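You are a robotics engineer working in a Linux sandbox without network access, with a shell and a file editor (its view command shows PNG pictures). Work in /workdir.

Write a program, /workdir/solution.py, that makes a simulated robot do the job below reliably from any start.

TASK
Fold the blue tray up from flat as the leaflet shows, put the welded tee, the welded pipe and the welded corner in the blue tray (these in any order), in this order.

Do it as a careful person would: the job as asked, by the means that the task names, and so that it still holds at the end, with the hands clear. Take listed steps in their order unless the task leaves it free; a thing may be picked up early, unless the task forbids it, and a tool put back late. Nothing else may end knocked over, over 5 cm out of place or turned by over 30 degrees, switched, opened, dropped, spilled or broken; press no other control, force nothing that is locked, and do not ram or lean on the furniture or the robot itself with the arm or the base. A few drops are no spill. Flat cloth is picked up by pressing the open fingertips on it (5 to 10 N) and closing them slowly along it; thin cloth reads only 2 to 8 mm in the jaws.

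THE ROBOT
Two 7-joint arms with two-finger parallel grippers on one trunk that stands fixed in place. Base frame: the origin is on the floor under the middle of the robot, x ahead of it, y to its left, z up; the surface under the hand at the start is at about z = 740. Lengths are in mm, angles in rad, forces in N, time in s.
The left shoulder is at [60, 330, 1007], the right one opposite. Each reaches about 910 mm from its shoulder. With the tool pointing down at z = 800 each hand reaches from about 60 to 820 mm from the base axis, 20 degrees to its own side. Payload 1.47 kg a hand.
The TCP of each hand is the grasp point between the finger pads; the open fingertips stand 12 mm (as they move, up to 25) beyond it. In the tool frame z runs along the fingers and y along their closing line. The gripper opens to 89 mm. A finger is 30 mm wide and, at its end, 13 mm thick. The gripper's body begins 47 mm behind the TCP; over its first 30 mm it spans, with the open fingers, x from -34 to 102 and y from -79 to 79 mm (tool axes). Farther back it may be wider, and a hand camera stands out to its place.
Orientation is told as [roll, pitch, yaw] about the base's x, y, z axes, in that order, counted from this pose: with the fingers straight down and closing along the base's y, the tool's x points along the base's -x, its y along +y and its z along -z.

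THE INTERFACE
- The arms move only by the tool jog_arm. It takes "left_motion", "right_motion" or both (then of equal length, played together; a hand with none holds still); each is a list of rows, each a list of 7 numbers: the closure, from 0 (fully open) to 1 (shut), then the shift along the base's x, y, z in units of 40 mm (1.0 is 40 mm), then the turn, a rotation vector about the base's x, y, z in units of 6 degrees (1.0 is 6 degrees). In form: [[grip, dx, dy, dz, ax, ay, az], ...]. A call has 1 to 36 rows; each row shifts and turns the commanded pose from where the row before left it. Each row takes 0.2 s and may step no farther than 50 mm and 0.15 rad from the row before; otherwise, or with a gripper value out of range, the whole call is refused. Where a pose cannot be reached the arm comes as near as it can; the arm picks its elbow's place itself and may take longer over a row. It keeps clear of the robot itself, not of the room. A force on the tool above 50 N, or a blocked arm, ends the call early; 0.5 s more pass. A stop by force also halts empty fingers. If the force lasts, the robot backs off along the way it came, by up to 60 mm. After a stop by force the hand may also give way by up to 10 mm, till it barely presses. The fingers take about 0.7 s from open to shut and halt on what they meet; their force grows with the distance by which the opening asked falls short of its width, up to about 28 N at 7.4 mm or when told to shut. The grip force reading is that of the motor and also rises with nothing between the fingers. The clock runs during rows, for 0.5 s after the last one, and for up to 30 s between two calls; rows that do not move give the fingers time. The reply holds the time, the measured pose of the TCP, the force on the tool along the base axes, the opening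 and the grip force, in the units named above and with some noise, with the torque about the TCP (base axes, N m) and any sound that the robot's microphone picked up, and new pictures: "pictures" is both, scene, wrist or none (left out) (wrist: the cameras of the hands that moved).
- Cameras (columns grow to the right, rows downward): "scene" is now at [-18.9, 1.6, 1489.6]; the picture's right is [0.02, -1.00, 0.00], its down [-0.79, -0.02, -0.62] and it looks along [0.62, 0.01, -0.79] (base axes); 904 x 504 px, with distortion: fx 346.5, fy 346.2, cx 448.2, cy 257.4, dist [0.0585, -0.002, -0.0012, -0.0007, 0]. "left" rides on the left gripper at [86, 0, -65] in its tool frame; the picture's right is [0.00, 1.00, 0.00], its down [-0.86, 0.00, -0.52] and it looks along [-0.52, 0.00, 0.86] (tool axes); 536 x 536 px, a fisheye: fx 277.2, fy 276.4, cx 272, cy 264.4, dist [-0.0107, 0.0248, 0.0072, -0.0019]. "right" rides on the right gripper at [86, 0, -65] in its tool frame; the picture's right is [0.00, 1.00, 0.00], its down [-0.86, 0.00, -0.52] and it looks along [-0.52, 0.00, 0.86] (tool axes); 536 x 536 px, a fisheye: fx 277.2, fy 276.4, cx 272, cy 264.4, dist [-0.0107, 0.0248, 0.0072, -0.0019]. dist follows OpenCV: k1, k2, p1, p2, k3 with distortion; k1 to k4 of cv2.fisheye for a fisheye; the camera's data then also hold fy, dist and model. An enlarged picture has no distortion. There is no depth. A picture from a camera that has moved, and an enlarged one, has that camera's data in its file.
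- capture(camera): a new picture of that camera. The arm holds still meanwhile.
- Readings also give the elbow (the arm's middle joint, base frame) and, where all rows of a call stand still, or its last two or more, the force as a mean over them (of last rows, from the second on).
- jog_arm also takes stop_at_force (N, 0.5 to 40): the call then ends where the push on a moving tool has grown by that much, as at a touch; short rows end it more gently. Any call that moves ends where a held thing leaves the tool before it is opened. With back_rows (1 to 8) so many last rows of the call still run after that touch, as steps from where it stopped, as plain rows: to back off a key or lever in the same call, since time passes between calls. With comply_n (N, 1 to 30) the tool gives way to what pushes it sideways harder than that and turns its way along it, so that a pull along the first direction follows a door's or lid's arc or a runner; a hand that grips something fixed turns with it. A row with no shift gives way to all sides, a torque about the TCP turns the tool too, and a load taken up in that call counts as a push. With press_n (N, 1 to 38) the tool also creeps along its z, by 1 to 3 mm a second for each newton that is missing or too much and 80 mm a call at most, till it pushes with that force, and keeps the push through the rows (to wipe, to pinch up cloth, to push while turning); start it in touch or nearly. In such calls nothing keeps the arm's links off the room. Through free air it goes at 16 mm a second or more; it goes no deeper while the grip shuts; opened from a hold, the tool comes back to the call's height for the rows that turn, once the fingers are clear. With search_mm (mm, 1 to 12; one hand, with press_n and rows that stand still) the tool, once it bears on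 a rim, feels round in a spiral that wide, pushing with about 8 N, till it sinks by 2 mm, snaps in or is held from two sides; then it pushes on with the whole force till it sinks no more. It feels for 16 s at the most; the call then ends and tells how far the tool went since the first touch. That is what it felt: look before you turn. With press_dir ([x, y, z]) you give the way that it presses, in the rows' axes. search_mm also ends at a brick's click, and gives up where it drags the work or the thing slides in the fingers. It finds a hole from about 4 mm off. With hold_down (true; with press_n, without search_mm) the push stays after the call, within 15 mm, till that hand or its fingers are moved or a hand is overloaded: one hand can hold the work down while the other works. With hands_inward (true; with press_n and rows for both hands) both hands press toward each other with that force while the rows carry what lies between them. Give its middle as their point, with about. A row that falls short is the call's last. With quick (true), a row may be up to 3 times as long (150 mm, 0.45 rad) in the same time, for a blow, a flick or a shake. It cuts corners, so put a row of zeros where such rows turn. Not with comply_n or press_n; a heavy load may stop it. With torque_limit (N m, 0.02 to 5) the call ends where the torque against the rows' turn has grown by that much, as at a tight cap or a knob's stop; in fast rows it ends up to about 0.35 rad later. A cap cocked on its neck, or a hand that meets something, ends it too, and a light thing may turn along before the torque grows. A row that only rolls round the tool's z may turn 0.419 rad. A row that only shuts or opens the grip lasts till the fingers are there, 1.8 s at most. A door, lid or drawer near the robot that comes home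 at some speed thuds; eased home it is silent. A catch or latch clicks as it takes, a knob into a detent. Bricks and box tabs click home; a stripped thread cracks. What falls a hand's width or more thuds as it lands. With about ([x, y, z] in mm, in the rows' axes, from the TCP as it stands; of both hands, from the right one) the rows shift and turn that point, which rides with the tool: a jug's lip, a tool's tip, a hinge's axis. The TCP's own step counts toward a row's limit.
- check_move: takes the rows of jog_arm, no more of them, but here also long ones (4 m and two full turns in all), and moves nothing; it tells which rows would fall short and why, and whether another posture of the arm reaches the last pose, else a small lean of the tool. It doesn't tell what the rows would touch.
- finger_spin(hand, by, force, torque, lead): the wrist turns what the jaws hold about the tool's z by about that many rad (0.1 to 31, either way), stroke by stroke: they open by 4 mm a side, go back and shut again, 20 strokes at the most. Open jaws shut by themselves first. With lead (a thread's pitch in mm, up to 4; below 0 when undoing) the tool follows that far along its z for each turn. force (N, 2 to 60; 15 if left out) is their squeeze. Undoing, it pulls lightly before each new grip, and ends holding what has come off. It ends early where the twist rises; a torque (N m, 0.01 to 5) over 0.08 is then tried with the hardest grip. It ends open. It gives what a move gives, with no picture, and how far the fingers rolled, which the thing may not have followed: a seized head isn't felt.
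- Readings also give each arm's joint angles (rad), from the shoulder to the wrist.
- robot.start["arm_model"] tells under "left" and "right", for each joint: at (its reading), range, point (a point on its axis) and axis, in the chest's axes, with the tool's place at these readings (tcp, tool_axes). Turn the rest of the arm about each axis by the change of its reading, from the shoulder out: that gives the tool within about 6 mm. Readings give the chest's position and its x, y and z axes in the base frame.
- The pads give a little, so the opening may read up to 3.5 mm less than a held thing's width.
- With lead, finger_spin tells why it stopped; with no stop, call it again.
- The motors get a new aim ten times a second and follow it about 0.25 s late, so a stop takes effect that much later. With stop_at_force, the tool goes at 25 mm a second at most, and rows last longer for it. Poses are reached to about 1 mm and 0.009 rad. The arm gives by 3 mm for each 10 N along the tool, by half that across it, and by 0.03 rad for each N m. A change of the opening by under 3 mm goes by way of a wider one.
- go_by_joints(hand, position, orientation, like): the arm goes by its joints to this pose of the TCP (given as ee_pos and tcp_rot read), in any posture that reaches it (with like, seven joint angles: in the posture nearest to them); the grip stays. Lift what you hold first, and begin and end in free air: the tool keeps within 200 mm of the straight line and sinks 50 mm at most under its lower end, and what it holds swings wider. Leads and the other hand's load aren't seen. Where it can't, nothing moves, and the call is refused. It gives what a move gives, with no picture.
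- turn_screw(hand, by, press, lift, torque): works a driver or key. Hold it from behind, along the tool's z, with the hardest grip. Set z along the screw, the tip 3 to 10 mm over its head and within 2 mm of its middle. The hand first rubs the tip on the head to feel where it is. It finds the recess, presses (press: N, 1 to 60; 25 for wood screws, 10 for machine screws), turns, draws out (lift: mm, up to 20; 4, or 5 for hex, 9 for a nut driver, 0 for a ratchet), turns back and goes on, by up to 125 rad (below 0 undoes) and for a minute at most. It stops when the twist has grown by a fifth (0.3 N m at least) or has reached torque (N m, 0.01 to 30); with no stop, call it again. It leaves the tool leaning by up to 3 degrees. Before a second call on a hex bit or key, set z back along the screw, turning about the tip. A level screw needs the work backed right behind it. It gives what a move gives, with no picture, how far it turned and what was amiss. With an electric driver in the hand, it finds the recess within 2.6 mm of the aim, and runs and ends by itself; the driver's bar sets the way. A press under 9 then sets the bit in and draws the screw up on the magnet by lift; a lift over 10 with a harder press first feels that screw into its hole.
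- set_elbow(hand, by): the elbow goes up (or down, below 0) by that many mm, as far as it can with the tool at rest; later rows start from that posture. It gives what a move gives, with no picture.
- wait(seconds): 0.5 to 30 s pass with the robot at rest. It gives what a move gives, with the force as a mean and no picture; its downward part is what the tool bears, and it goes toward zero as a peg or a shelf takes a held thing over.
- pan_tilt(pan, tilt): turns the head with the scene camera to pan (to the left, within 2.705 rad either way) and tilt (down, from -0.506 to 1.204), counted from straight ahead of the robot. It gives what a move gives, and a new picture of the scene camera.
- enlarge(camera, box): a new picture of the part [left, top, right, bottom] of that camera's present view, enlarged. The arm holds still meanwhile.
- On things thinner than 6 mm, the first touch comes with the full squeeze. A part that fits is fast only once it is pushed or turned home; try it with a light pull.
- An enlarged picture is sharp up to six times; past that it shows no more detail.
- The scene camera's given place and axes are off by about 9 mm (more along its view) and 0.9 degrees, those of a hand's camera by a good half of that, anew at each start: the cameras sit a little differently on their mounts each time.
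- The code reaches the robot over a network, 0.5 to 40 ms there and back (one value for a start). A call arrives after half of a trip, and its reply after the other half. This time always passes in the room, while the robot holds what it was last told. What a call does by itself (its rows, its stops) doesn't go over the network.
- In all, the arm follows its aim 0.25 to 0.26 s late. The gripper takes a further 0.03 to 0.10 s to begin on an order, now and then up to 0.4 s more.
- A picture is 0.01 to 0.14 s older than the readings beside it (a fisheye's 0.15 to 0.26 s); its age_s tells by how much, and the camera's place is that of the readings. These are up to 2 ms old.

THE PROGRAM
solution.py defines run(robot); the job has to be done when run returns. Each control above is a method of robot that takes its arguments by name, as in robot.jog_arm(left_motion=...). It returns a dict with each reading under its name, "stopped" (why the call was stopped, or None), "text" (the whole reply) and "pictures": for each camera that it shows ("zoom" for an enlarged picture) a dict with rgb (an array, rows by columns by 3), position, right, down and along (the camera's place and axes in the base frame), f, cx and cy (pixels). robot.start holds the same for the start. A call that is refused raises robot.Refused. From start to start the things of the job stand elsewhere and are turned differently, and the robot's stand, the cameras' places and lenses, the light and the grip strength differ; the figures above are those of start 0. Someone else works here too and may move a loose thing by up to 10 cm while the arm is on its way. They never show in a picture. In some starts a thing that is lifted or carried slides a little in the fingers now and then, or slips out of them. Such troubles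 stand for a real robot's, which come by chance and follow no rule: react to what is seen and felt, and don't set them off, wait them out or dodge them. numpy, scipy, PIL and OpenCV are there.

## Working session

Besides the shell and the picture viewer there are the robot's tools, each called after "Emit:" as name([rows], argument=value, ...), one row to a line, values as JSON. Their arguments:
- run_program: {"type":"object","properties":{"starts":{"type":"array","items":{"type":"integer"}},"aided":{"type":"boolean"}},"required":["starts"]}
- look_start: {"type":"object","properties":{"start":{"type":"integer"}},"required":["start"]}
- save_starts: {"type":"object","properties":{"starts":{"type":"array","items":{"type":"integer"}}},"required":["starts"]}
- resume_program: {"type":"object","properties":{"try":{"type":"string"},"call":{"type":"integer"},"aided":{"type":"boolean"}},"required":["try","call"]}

Start 0 reads:
clock: 0.0
left_ee_pos: [454.8, 86.3, 999.5]
left_tcp_rot: [0.0, 0.0, 0.0]
left_contact_force: [0.2, 0.4, 0.3]
left_torque: [-0.02, -0.01, 0.0]
left_gripper_width: 88.6
left_grasp_force: 0.1
left_joint angles: [0.496, -0.038, 0.058, 1.99, 0.002, 1.19, -2.59]
left_elbow: [94.2, 307.3, 1301.0]
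right_ee_pos: [410.7, -313.4, 1082.2]
right_tcp_rot: [0.0, 0.0, -0.001]
right_contact_force: [-0.1, -0.7, 0.0]
right_torque: [-0.01, 0.01, 0.0]
right_gripper_width: 88.9
right_grasp_force: 0.0
right_joint angles: [1.681, -1.126, -0.853, 2.042, -0.806, 1.911, -2.253]
right_elbow: [127.0, -573.5, 1165.9]
chest position: [-0.0, -0.1, 1007.0]
chest axes: [[1.0, 0.0004, 0.0], [-0.0004, 1.0, 0.0], [0.0, 0.0, 1.0]]
head pan, tilt: [0.021, 0.904]
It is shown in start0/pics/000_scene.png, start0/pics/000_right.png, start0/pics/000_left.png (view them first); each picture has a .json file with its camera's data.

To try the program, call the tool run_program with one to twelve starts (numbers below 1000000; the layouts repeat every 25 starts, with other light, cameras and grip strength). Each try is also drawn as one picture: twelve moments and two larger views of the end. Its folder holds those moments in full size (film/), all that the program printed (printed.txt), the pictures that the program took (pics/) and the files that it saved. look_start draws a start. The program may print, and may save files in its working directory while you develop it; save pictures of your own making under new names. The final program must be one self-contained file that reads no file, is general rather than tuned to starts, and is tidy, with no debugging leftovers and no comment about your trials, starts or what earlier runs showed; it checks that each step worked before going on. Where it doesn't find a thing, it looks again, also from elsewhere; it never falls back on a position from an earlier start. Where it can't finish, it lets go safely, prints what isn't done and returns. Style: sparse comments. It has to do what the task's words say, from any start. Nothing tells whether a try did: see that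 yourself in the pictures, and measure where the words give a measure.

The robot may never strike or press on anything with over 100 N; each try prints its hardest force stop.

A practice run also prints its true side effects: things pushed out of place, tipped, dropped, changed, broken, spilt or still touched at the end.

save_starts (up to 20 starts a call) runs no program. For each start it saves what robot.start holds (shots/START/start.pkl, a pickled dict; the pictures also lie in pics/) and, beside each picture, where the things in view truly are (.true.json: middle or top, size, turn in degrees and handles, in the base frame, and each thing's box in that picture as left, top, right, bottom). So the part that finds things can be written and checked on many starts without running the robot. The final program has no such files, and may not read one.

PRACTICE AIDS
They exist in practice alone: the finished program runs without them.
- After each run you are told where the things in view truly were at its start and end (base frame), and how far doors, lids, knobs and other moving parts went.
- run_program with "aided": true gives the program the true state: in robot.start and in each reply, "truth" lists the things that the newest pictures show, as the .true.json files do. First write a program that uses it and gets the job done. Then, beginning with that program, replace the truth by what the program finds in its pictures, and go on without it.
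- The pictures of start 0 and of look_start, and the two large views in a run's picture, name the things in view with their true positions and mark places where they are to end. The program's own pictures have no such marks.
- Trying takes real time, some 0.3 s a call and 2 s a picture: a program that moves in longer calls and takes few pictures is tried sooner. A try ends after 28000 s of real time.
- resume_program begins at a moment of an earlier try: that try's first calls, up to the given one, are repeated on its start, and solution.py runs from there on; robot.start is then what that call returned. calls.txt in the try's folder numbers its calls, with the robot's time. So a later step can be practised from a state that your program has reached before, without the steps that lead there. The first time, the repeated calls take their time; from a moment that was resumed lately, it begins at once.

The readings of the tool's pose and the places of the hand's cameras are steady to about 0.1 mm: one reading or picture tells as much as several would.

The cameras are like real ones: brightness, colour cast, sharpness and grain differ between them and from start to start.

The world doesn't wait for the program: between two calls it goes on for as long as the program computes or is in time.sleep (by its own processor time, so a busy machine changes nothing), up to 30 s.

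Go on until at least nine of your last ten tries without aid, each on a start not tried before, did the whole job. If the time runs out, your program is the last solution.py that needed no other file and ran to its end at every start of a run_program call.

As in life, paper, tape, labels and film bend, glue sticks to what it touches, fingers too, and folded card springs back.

```bash
cd /workdir; ls -laR . | head -50; cat start0/pics/*.json; nproc; free -g; python3 -V; pip list 2>/dev/null
```

```text
.:
total 16
drwxr-xr-x  4 agent agent 4096 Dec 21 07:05 .
drwxr-xr-x 22 root  root  4096 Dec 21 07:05 ..
drwxr-xr-x  2 agent agent 4096 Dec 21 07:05 pics
drwxr-xr-x  3 agent agent 4096 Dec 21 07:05 start0

./pics:
total 8
drwxr-xr-x 2 agent agent 4096 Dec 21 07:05 .
drwxr-xr-x 4 agent agent 4096 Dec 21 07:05 ..

./start0:
total 12
drwxr-xr-x 3 agent agent 4096 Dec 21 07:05 .
drwxr-xr-x 4 agent agent 4096 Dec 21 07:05 ..
drwxr-xr-x 2 agent agent 4096 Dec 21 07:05 pics

./start0/pics:
total 1268
drwxr-xr-x 2 agent agent   4096 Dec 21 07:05 .
drwxr-xr-x 3 agent agent   4096 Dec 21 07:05 ..
-rw-r--r-- 1 agent agent    267 Jan  1  1970 000_left.json
-rw-r--r-- 1 agent agent 355015 Jan  1  1970 000_left.png
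-rw-r--r-- 1 agent agent    268 Jan  1  1970 000_right.json
-rw-r--r-- 1 agent agent 366023 Jan  1  1970 000_right.png
-rw-r--r-- 1 agent agent    271 Jan  1  1970 000_scene.json
-rw-r--r-- 1 agent agent 550155 Jan  1  1970 000_scene.png
{"position": [368.7, 87.2, 1064.9], "right": [-0.0012, 1.0, 0.0003], "down": [0.856, 0.0009, 0.5171], "along": [0.5171, 0.0008, -0.856], "f": 277.2, "cx": 272.0, "cy": 264.4, "fy": 276.4, "dist": [-0.0107, 0.0248, 0.0072, -0.0019], "model": "fisheye", "age_s": 0.211}{"position": [322.8, -312.9, 1147.2], "right": [-0.0001, 1.0, 0.0001], "down": [0.8563, 0.0, 0.5165], "along": [0.5165, 0.0002, -0.8563], "f": 277.2, "cx": 272.0, "cy": 264.4, "fy": 276.4, "dist": [-0.0107, 0.0248, 0.0072, -0.0019], "model": "fisheye", "age_s": 0.261}{"position": [-18.9, 1.6, 1489.6], "right": [0.0207, -0.9998, 0.0], "down": [-0.786, -0.0162, -0.6181], "along": [0.6179, 0.0128, -0.7861], "f": 346.5, "cx": 448.2, "cy": 257.4, "fy": 346.2, "dist": [0.0585, -0.002, -0.0012, -0.0007, 0], "model": "radial", "age_s": 0.04}2
               total        used        free      shared  buff/cache   available
Mem:               3           0           3           0           0           3
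Swap:              0           0           0
Python 3.13.15
```

View /workdir/start0/pics/000_scene.png

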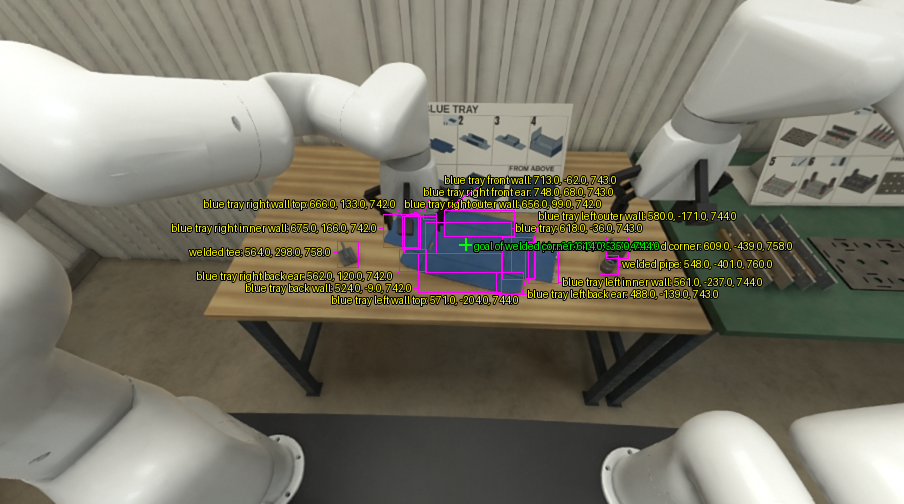

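View /workdir/start0/pics/000_left.png

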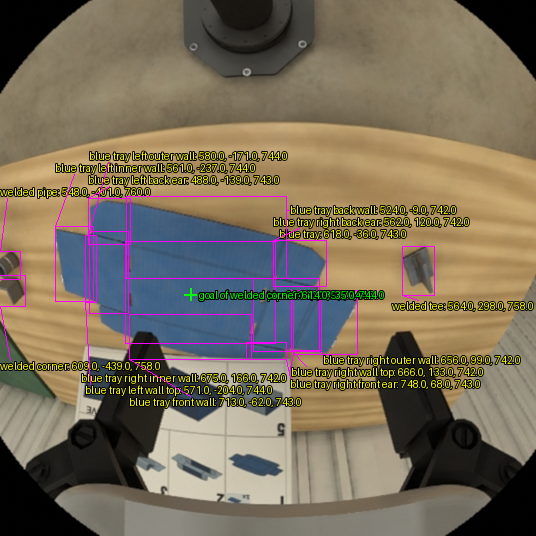

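View /workdir/start0/pics/000_right.png

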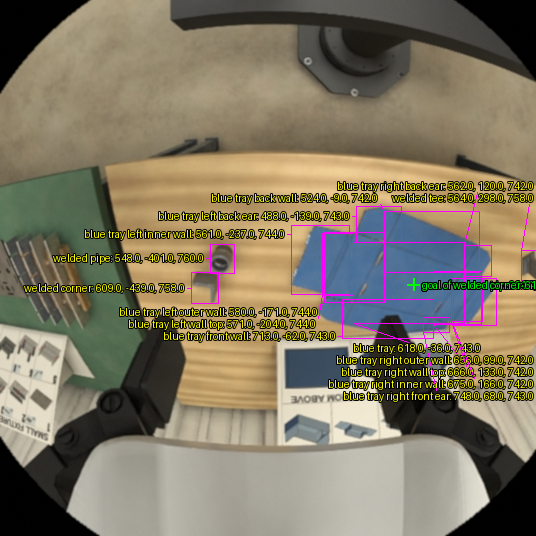

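Emit:
save_starts(starts=[0,1,2,3,4,5,6,7,8,9,10,11])

```text
shots/0: start.pkl, pics/000_scene.true.json, pics/000_right.true.json, pics/000_left.true.json
shots/1: start.pkl, pics/000_scene.true.json, pics/000_right.true.json, pics/000_left.true.json
shots/2: start.pkl, pics/000_scene.true.json, pics/000_right.true.json, pics/000_left.true.json
shots/3: start.pkl, pics/000_scene.true.json, pics/000_right.true.json, pics/000_left.true.json
shots/4: start.pkl, pics/000_scene.true.json, pics/000_right.true.json, pics/000_left.true.json
shots/5: start.pkl, pics/000_scene.true.json, pics/000_right.true.json, pics/000_left.true.json
shots/6: start.pkl, pics/000_scene.true.json, pics/000_right.true.json, pics/000_left.true.json
shots/7: start.pkl, pics/000_scene.true.json, pics/000_right.true.json, pics/000_left.true.json
shots/8: start.pkl, pics/000_scene.true.json, pics/000_right.true.json, pics/000_left.true.json
shots/9: start.pkl, pics/000_scene.true.json, pics/000_right.true.json, pics/000_left.true.json
shots/10: start.pkl, pics/000_scene.true.json, pics/000_right.true.json, pics/000_left.true.json
shots/11: start.pkl, pics/000_scene.true.json, pics/000_right.true.json, pics/000_left.true.json
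```

```bash
cd /workdir; cat > solution.py <<'E'
import numpy as np, pickle
def run(robot):
    print(robot.start.keys())
    print(robot.start['text'])
    print(robot.start['arm_model'])
    r=robot.jog_arm(left_motion=[[0,-0.3,1,0.2,0,0,0]]*7, pictures='both')
    print(r)
    r=robot.enlarge(camera='scene', box=[400,90,600,220])
    r=robot.enlarge(camera='scene', box=[400,90,500,170])
    r=robot.enlarge(camera='scene', box=[490,90,590,170])
    r=robot.enlarge(camera='scene', box=[400,150,500,230])
    r=robot.enlarge(camera='scene', box=[490,150,590,230])
    r=robot.enlarge(camera='scene', box=[370,190,580,310])
    print(r)
E
python3 -c "import numpy, scipy, cv2, PIL; print(numpy.__version__, scipy.__version__, cv2.__version__)"; python3 -c "import matplotlib"; python3 -c "import mujoco"
```

```text
2.3.5 1.16.1 4.12.0Traceback (most recent call last):
  File "<string>", line 1, in <module>
    import matplotlib
ModuleNotFoundError: No module named 'matplotlib'
```

Emit:
run_program(starts=[0], aided=true)

```text
start 0: the program ran to its end; ended at 3 s after 7 calls; force stops 0; side effects: none; picture: runs/002_start0/film.png
truly, at the start (base frame, mm): blue tray middle [618.0, -36.0, 743.0], turned 74.0 degrees; welded tee middle [564.0, 298.0, 758.0], turned 31.0 degrees; blue tray inside top [614.0, -35.0, 744.0], turned 74.0 degrees; welded pipe middle [548.0, -401.0, 760.0], turned -156.0 degrees; welded corner middle [609.0, -439.0, 758.0], turned -97.0 degrees; blue tray right back ear middle [562.0, 120.0, 742.0], turned to 0.4 degrees (shut 90.0, open 0.0); blue tray back wall middle [524.0, -9.0, 742.0], turned to 0.0 degrees (shut 90.0, open 0.0); blue tray right outer wall middle [656.0, 99.0, 742.0], turned to 0.2 degrees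 (shut 90.0, open 0.0); blue tray right wall top middle [666.0, 133.0, 742.0], turned to 0.0 degrees (shut 90.0, open 0.0); blue tray left back ear middle [488.0, -139.0, 743.0], turned to -0.0 degrees (shut 90.0, open 0.0); blue tray right inner wall middle [675.0, 166.0, 742.0], turned to 0.0 degrees (shut 90.0, open 0.0); blue tray left inner wall middle [561.0, -237.0, 744.0], turned to -0.0 degrees (shut 90.0, open 0.0); blue tray left outer wall middle [580.0, -171.0, 744.0], turned to -0.3 degrees (shut 90.0, open 0.0); blue tray right front ear middle [748.0, 68.0, 743.0], turned to 1.5 degrees (shut 90.0, open 0.0); blue tray left wall top middle [571.0, -204.0, 744.0], turned to -0.0 degrees (shut 90.0, open 0.0); blue tray front wall middle [713.0, -62.0, 743.0], turned to 0.3 degrees (shut 90.0, open 0.0)
truly, at the end (base frame, mm): blue tray middle [618.0, -36.0, 743.0], turned 74.0 degrees; welded tee middle [564.0, 298.0, 758.0], turned 31.0 degrees; blue tray inside top [614.0, -35.0, 744.0], turned 74.0 degrees; welded pipe middle [548.0, -401.0, 760.0], turned -156.0 degrees; welded corner middle [609.0, -439.0, 758.0], turned -97.0 degrees; blue tray left inner wall middle [561.0, -237.0, 744.0], turned to -0.0 degrees (shut 90.0, open 0.0); blue tray left back ear middle [488.0, -139.0, 743.0], turned to -0.0 degrees (shut 90.0, open 0.0); blue tray left wall top middle [571.0, -204.0, 744.0], turned to -0.0 degrees (shut 90.0, open 0.0); blue tray left outer wall middle [580.0, -171.0, 744.0], turned to -0.3 degrees (shut 90.0, open 0.0); blue tray right back ear middle [562.0, 120.0, 742.0], turned to 0.4 degrees (shut 90.0, open 0.0); blue tray left front ear middle [675.0, -192.0, 744.0], turned to -0.0 degrees (shut 90.0, open 0.0)
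truly, parts that move: blue tray right back ear turns from 90 (shut) to 0 (open) degrees: 0.4 at the start, 0.4 to 0.4 on the way, 0.4 at the end; blue tray back wall turns from 90 (shut) to 0 (open) degrees: 0 at the start, 0 to 0 on the way, 0 at the end; blue tray right outer wall turns from 90 (shut) to 0 (open) degrees: 0.2 at the start, 0.2 to 0.2 on the way, 0.2 at the end; blue tray right wall top turns from 90 (shut) to 0 (open) degrees: 0 at the start, 0 to 0 on the way, 0 at the end; blue tray left back ear turns from 90 (shut) to 0 (open) degrees: -0 at the start, -0 to -0 on the way, -0 at the end; blue tray right inner wall turns from 90 (shut) to 0 (open) degrees: 0 at the start, 0 to 0 on the way, 0 at the end; blue tray left inner wall turns from 90 (shut) to 0 (open) degrees: -0 at the start, -0 to -0 on the way, -0 at the end; blue tray left outer wall turns from 90 (shut) to 0 (open) degrees: -0.3 at the start, -0.3 to -0.3 on the way, -0.3 at the end
0, -259.0, 744.0]], 'moves': 'turns', 'axis': [-0.96, 0.27, 0.0], 'pivot': [570.0, -207.0, 744.0], 'now': -0.0, 'shut_open': [90.0, 0.0]}, {'name': 'blue tray left back ear', 'centre': [488.0, -139.0, 743.0], 'handles': [[486.0, -164.0, 743.0]], 'moves': 'turns', 'axis': [-0.96, 0.27, 0.0], 'pivot': [495.0, -110.0, 743.0], 'now': -0.0, 'shut_open': [90.0, 0.0]}, {'name': 'blue tray left wall top', 'centre': [571.0, -204.0, 744.0], 'moves': 'turns', 'axis': [-0.96, 0.27, 0.0], 'pivot': [572.0, -201.0, 744.0], 'now': -0.0, 'shut_open': [90.0, 0.0]}, {'name': 'blue tray left outer wall', 'centre': [580.0, -171.0, 744.0], 'moves': 'turns', 'axis': [-0.96, 0.27, 0.0], 'pivot': [589.0, -140.0, 744.0], 'now': -0.3, 'shut_open': [90.0, 0.0]}, {'name': 'blue tray right back ear', 'centre': [562.0, 120.0, 742.0],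 'handles': [[572.0, 143.0, 742.0]], 'moves': 'turns', 'axis': [0.96, -0.27, 0.0], 'pivot': [552.0, 92.0, 742.0], 'now': 0.4, 'shut_open': [90.0, 0.0]}, {'name': 'blue tray left front ear', 'centre': [675.0, -192.0, 744.0], 'handles': [[664.0, -214.0, 744.0]], 'moves': 'turns', 'axis': [-0.96, 0.27, -0.01], 'pivot': [685.0, -164.0, 744.0], 'now': -0.0, 'shut_open': [90.0, 0.0]}], 'pictures': {'zoom': {'position': array([ -18.9,    1.7, 1489.6]), 'right': array([ 0.0203, -0.9998,  0.    ]), 'down': array([-0.786 , -0.0159, -0.6181]), 'along': array([ 0.6179,  0.0125, -0.7861]), 'f': 1464.5, 'cx': 340.2, 'cy': 284.1, 'age_s': 0.029, 'rgb': array([[[165, 140,  95],
        [163, 139,  94],
        [161, 138,  93],
        ...,
        [162, 138,  93],
        [161, 138,  93],
        [162, 139,  95]],

       [[165, 141,  95],
        [163, 139,  93],
        [161, 138,  93],
        ...,
        [161, 137,  92],
        [159, 136,  91],
        [160, 137,  92]],

       [[165, 142,  95],
        [163, 139,  93],
        [162, 139,  93],
        ...,
        [160, 135,  91],
        [159, 135,  91],
        [159, 136,  90]],

       ...,

       [[157, 130,  89],
        [156, 130,  88],
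        [157, 130,  88],
        ...,
        [151, 123,  81],
        [149, 122,  80],
        [148, 121,  80]],

       [[158, 130,  90],
        [158, 131,  89],
        [158, 131,  89],
        ...,
        [150, 123,  80],
        [150, 123,  81],
        [150, 122,  81]],

       [[160, 130,  91],
        [158, 130,  89],
        [157, 130,  88],
        ...,
        [151, 123,  81],
        [150, 124,  81],
        [149, 123,  81]]], shape=(506, 904, 3), dtype=uint8)}}}
```

```bash
cd /workdir; ls -R runs/002_start0; head -c 7000 runs/002_start0/printed.txt; cat runs/002_start0/calls.txt; python3 -c "
import json
for t in json.load(open('shots/0/pics/000_scene.true.json')): print(t)"
```

```text
runs/002_start0:
calls.txt
film
film.png
pics
printed.txt
solution.py

runs/002_start0/film:
00_0s.png
01_0s.png
02_0s.png
03_3s.png
04_3s.png
05_3s.png
06_3s.png
07_3s.png
08_3s.png
09_3s.png
10_3s.png
11_3s.png

runs/002_start0/pics:
000_left.json
000_left.png
000_right.json
000_right.png
000_scene.json
000_scene.png
001_left.json
001_left.png
001_scene.json
001_scene.png
002_zoom.json
002_zoom.png
003_zoom.json
003_zoom.png
004_zoom.json
004_zoom.png
005_zoom.json
005_zoom.png
006_zoom.json
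006_zoom.png
007_zoom.json
007_zoom.png
dict_keys(['stopped', 'text', 'clock', 'left_ee_pos', 'left_tcp_rot', 'left_contact_force', 'left_torque', 'left_gripper_width', 'left_grasp_force', 'left_joint angles', 'left_elbow', 'right_ee_pos', 'right_tcp_rot', 'right_contact_force', 'right_torque', 'right_gripper_width', 'right_grasp_force', 'right_joint angles', 'right_elbow', 'chest position', 'chest axes', 'head pan, tilt', 'truth', 'pictures', 'arm_model'])
clock: 0.0
left_ee_pos: [454.8, 86.3, 999.5]
left_tcp_rot: [0.0, 0.0, 0.0]
left_contact_force: [0.2, 0.4, 0.3]
left_torque: [-0.02, -0.01, 0.0]
left_gripper_width: 88.6
left_grasp_force: 0.1
left_joint angles: [0.496, -0.038, 0.058, 1.99, 0.002, 1.19, -2.59]
left_elbow: [94.2, 307.3, 1301.0]
right_ee_pos: [410.7, -313.4, 1082.2]
right_tcp_rot: [0.0, 0.0, -0.001]
right_contact_force: [-0.1, -0.7, 0.0]
right_torque: [-0.01, 0.01, 0.0]
right_gripper_width: 88.9
right_grasp_force: 0.0
right_joint angles: [1.681, -1.126, -0.853, 2.042, -0.806, 1.911, -2.253]
right_elbow: [127.0, -573.5, 1165.9]
chest position: [-0.0, -0.1, 1007.0]
chest axes: [[1.0, 0.0004, 0.0], [-0.0004, 1.0, 0.0], [0.0, 0.0, 1.0]]
head pan, tilt: [0.021, 0.904]
{'left': {'at': [0.49567, -0.0384, 0.05672, 1.99037, 0.00227, 1.18944, -2.58972], 'range': [[-3.05433, 3.05433], [-2.02458, 2.05949], [-3.05433, 3.05433], [-0.05236, 3.15905], [-3.05433, 3.05433], [-1.65806, 3.10669], [-3.05433, 3.05433]], 'point': [[60.0, 330.0, 0.0], [60.0, 330.0, 0.0], [50.1, 335.4, 292.8], [94.7, 307.8, 294.8], [390.0, 126.0, 239.3], [390.0, 126.0, 239.3], [454.7, 86.2, 142.3]], 'axis': [[0.0, 0.0, -1.0], [0.4756, 0.8796, 0.0], [0.0338, -0.0183, -0.9993], [0.5247, 0.8513, 0.0022], [-0.7906, 0.4864, 0.3721], [0.524, 0.8517, 0.0001], [-0.0001, 0.0, 1.0]], 'slides': [False, False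, False, False, False, False, False], 'tcp': [454.7, 86.2, -7.5], 'tool_axes': [[-1.0, -0.0004, -0.0001], [-0.0004, 1.0, 0.0], [0.0001, 0.0, -1.0]]}, 'right': {'at': [1.68075, -1.12556, -0.85416, 2.04134, -0.80582, 1.91061, -2.25392], 'range': [[-3.05433, 3.05433], [-2.02458, 2.05949], [-3.05433, 3.05433], [-0.05236, 3.15905], [-3.05433, 3.05433], [-1.65806, 3.10669], [-3.05433, 3.05433]], 'point': [[60.0, -330.0, 0.0], [60.0, -330.0, 0.0], [89.0, -592.9, 126.2], [126.7, -573.7, 157.3], [362.7, -372.6, 322.0], [362.7, -372.6, 322.0], [410.7, -313.6, 225.0]], 'axis': [[0.0, 0.0, 1.0], [-0.994, -0.1097, 0.0], [0.099, -0.8971, 0.4306], [-0.6885, 0.2507, 0.6805], [0.5955, 0.731, 0.3332], [-0.7754, 0.6315, 0.0004], [-0.0004, 0.0002, -1.0]], 'slides': [False, False, False, False, False, False, False], 'tcp': [410.6, -313.6, 75.2], 'tool_axes': [[-1.0, 0.0004, 0.0004], [0.0004, 1.0, 0.0002], [-0.0004, 0.0002, -1.0]]}}
{'stopped': None, 'text': "clock: 2.8\nleft_ee_pos: [370.9, 366.3, 1053.7]\nleft_tcp_rot: [0.0, 0.0, 0.0]\nleft_contact_force: [-0.1, 0.3, 0.2]\nleft_torque: [0.01, -0.04, 0.02]\nleft_gripper_width: 88.6\nleft_grasp_force: 0.1\nleft_joint angles: [0.405, -0.627, -0.384, 2.304, -0.223, 1.433, -3.021]\nleft_elbow: [-53.5, 400.0, 1273.5]\nright_ee_pos: [410.6, -313.5, 1082.2]\nright_tcp_rot: [0.0, 0.0, -0.001]\nright_contact_force: [0.0, 0.6, -1.0]\nright_torque: [0.02, 0.01, 0.03]\nright_gripper_width: 88.9\nright_grasp_force: 0.2\nright_joint angles: [1.681, -1.126, -0.855, 2.04, -0.806, 1.909, -2.255]\nright_elbow: [127.0, -573.5, 1165.9]\nleft joints allow a turn about the tool's z of: [1.222, -6.283]\nchest position: [-0.0, -0.1, 1007.0]\nchest axes: [[1.0, 0.0, 0.0], [0.0, 1.0, 0.0], [0.0, 0.0, 1.0]]\nhead pan, tilt: [0.021, 0.904]", 'clock': 2.8, 'left_ee_pos':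 [370.9, 366.3, 1053.7], 'left_tcp_rot': [0.0, 0.0, 0.0], 'left_contact_force': [-0.1, 0.3, 0.2], 'left_torque': [0.01, -0.04, 0.02], 'left_gripper_width': 88.6, 'left_grasp_force': 0.1, 'left_joint angles': [0.405, -0.627, -0.384, 2.304, -0.223, 1.433, -3.021], 'left_elbow': [-53.5, 400.0, 1273.5], 'right_ee_pos': [410.6, -313.5, 1082.2], 'right_tcp_rot': [0.0, 0.0, -0.001], 'right_contact_force': [0.0, 0.6, -1.0], 'right_torque': [0.02, 0.01, 0.03], 'right_gripper_width': 88.9, 'right_grasp_force': 0.2, 'right_joint angles': [1.681, -1.126, -0.855, 2.04, -0.806, 1.909, -2.255], 'right_elbow': [127.0, -573.5, 1165.9], "left joints allow a turn about the tool's z of": [1.222, -6.283], 'chest position': [-0.0, -0.1, 1007.0], 'chest axes': [[1.0, 0.0, 0.0], [0.0, 1.0, 0.0], [0.0, 0.0, 1.0]], 'head pan, tilt': [0.021, 0.904], 'truth': [{'name': 'blue tray', 'centre': [618.0, -36.0, 743.0], 'size': [216.0, 133.0, 3.0], 'yaw': 74.0, 'tilt': 0, 'foot_top_z': [740.0, 745.0]}, {'name': 'welded tee', 'centre': [564.0, 298.0, 758.0], 'size': [56.0, 40.0, 36.0], 'yaw': 31.0, 'tilt': 0, 'foot_top_z': [740.0, 776.0]}, {'name': 'blue tray inside', 'top': [614.0, -35.0, 744.0], 'size': [172.0, 106.0], 'yaw': 74.0}, {'name': 'welded pipe', 'centre': [548.0, -401.0, 760.0], 'size': [33.0, 33.0, 40.0], 'yaw': -156.0, 'tilt': 0, 'foot_top_z': [740.0, 780.0]}, {'name': 'welded corner', 'centre': [609.0, -439.0, 758.0], 'size': [40.0, 40.0, 36.0], 'yaw': -97.0, 'tilt': 0, 'foot_top_z': [740.0, 776.0]}, {'name': 'blue tray left inner wall', 'centre': [561.0, -237.0, 744.0], 'handles': [[555.0, -259.0, 744.0]], 'moves': 'turns', 'axis': [-0.96, 0.27, 0.0], 'pivot': [570.0, -207.0, 744.0], 'now': -0.0, 'shut_open': [90.0, 0.0]}, {'name': 'blue tray left back ear', 'centre': [488.0, -139.0, 743.0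], 'handles': [[486.0, -164.0, 743.0]], 'moves': 'turns', 'axis': [-0.96, 0.27, 0.0], 'pivot': [495.0, -110.0, 743.0], 'now': -0.0, 'shut_open': [90.0, 0.0]}, {'name': 'blue tray left wall top', 'centre': [571.0, -204.0, 744.0], 'moves': 'turns', 'axis': [-0.96, 0.27, 0.0], 'pivot': [572.0, -201.0, 744.0], 'now': -0.0, 'shut_open': [90.0, 0.0]}, {'name': 'blue tray left outer wall', 'centre': [580.0, -171.0, 744.0], 'moves': 'turns', 'axis': [-0.96, 0.27, 0.0], 'pivot': [589.0, -140.0, 744.0], 'now': -0.3, 'shut_open': [90.0, 0.0]}, {'name': 'blue tray right back ear', 'centre': [562.0, 120.0, 742.0], 'handles': [[572.0, 143.0, 742.0]], 'moves': 'turns', 'axis': [0.96, -0.27, 0.0], 'pivot': [552.0, 92.0, 742.0], 'now': 0.4, 'shut_open': [90.0, 0.0]}, {'name': 'blue tray left front ear', 'centre': [675.0, -192.0, 744.0], 'handles': [[664.0, -214.0, 744.0]], 'moves': 'turns', 'axis': [-0.96, 0.27, -0.01], 'pivot': [685.0, -164.0, 744.0], 'now': -0.0, 'shut_open': [90.0, 0.0]}], 'pictures': {'scene': {'position': array([ -18.9,    1.7, 1489.6]), 'right': array([ 0.0203, -0.9998,  0.    ]), 'down': array([-0.786 , -0.016 , -0.6181]), 'along': array([ 0.6179,  0.0125, -0.7861]), 'f': 346.5, 'cx': 448.2, 'cy': 257.4, 'fy': 346.2, 'dist': array([ 0.0585, -0.002 , -0.0012, -0.0007,  0.    ]), 'model': 'radial', 'age_s': 0.029, 'rgb': array([[[161, 158, 141],
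        [165, 161, 145],
        [169, 167, 151],
        ...,
        [238, 241, 237],
        [238, 242, 237],
        [238, 240, 236]],

       [[162, 158, 142],
        [163, 160, 144],
        [166, 164, 148],
        ...,
        [238, 241, 237],
        1 2.8 s jog_arm
2 2.8 s enlarge
3 2.8 s enlarge
4 2.9 s enlarge
5 2.9 s enlarge
6 2.9 s enlarge
7 3.0 s enlarge
time_s
things
```

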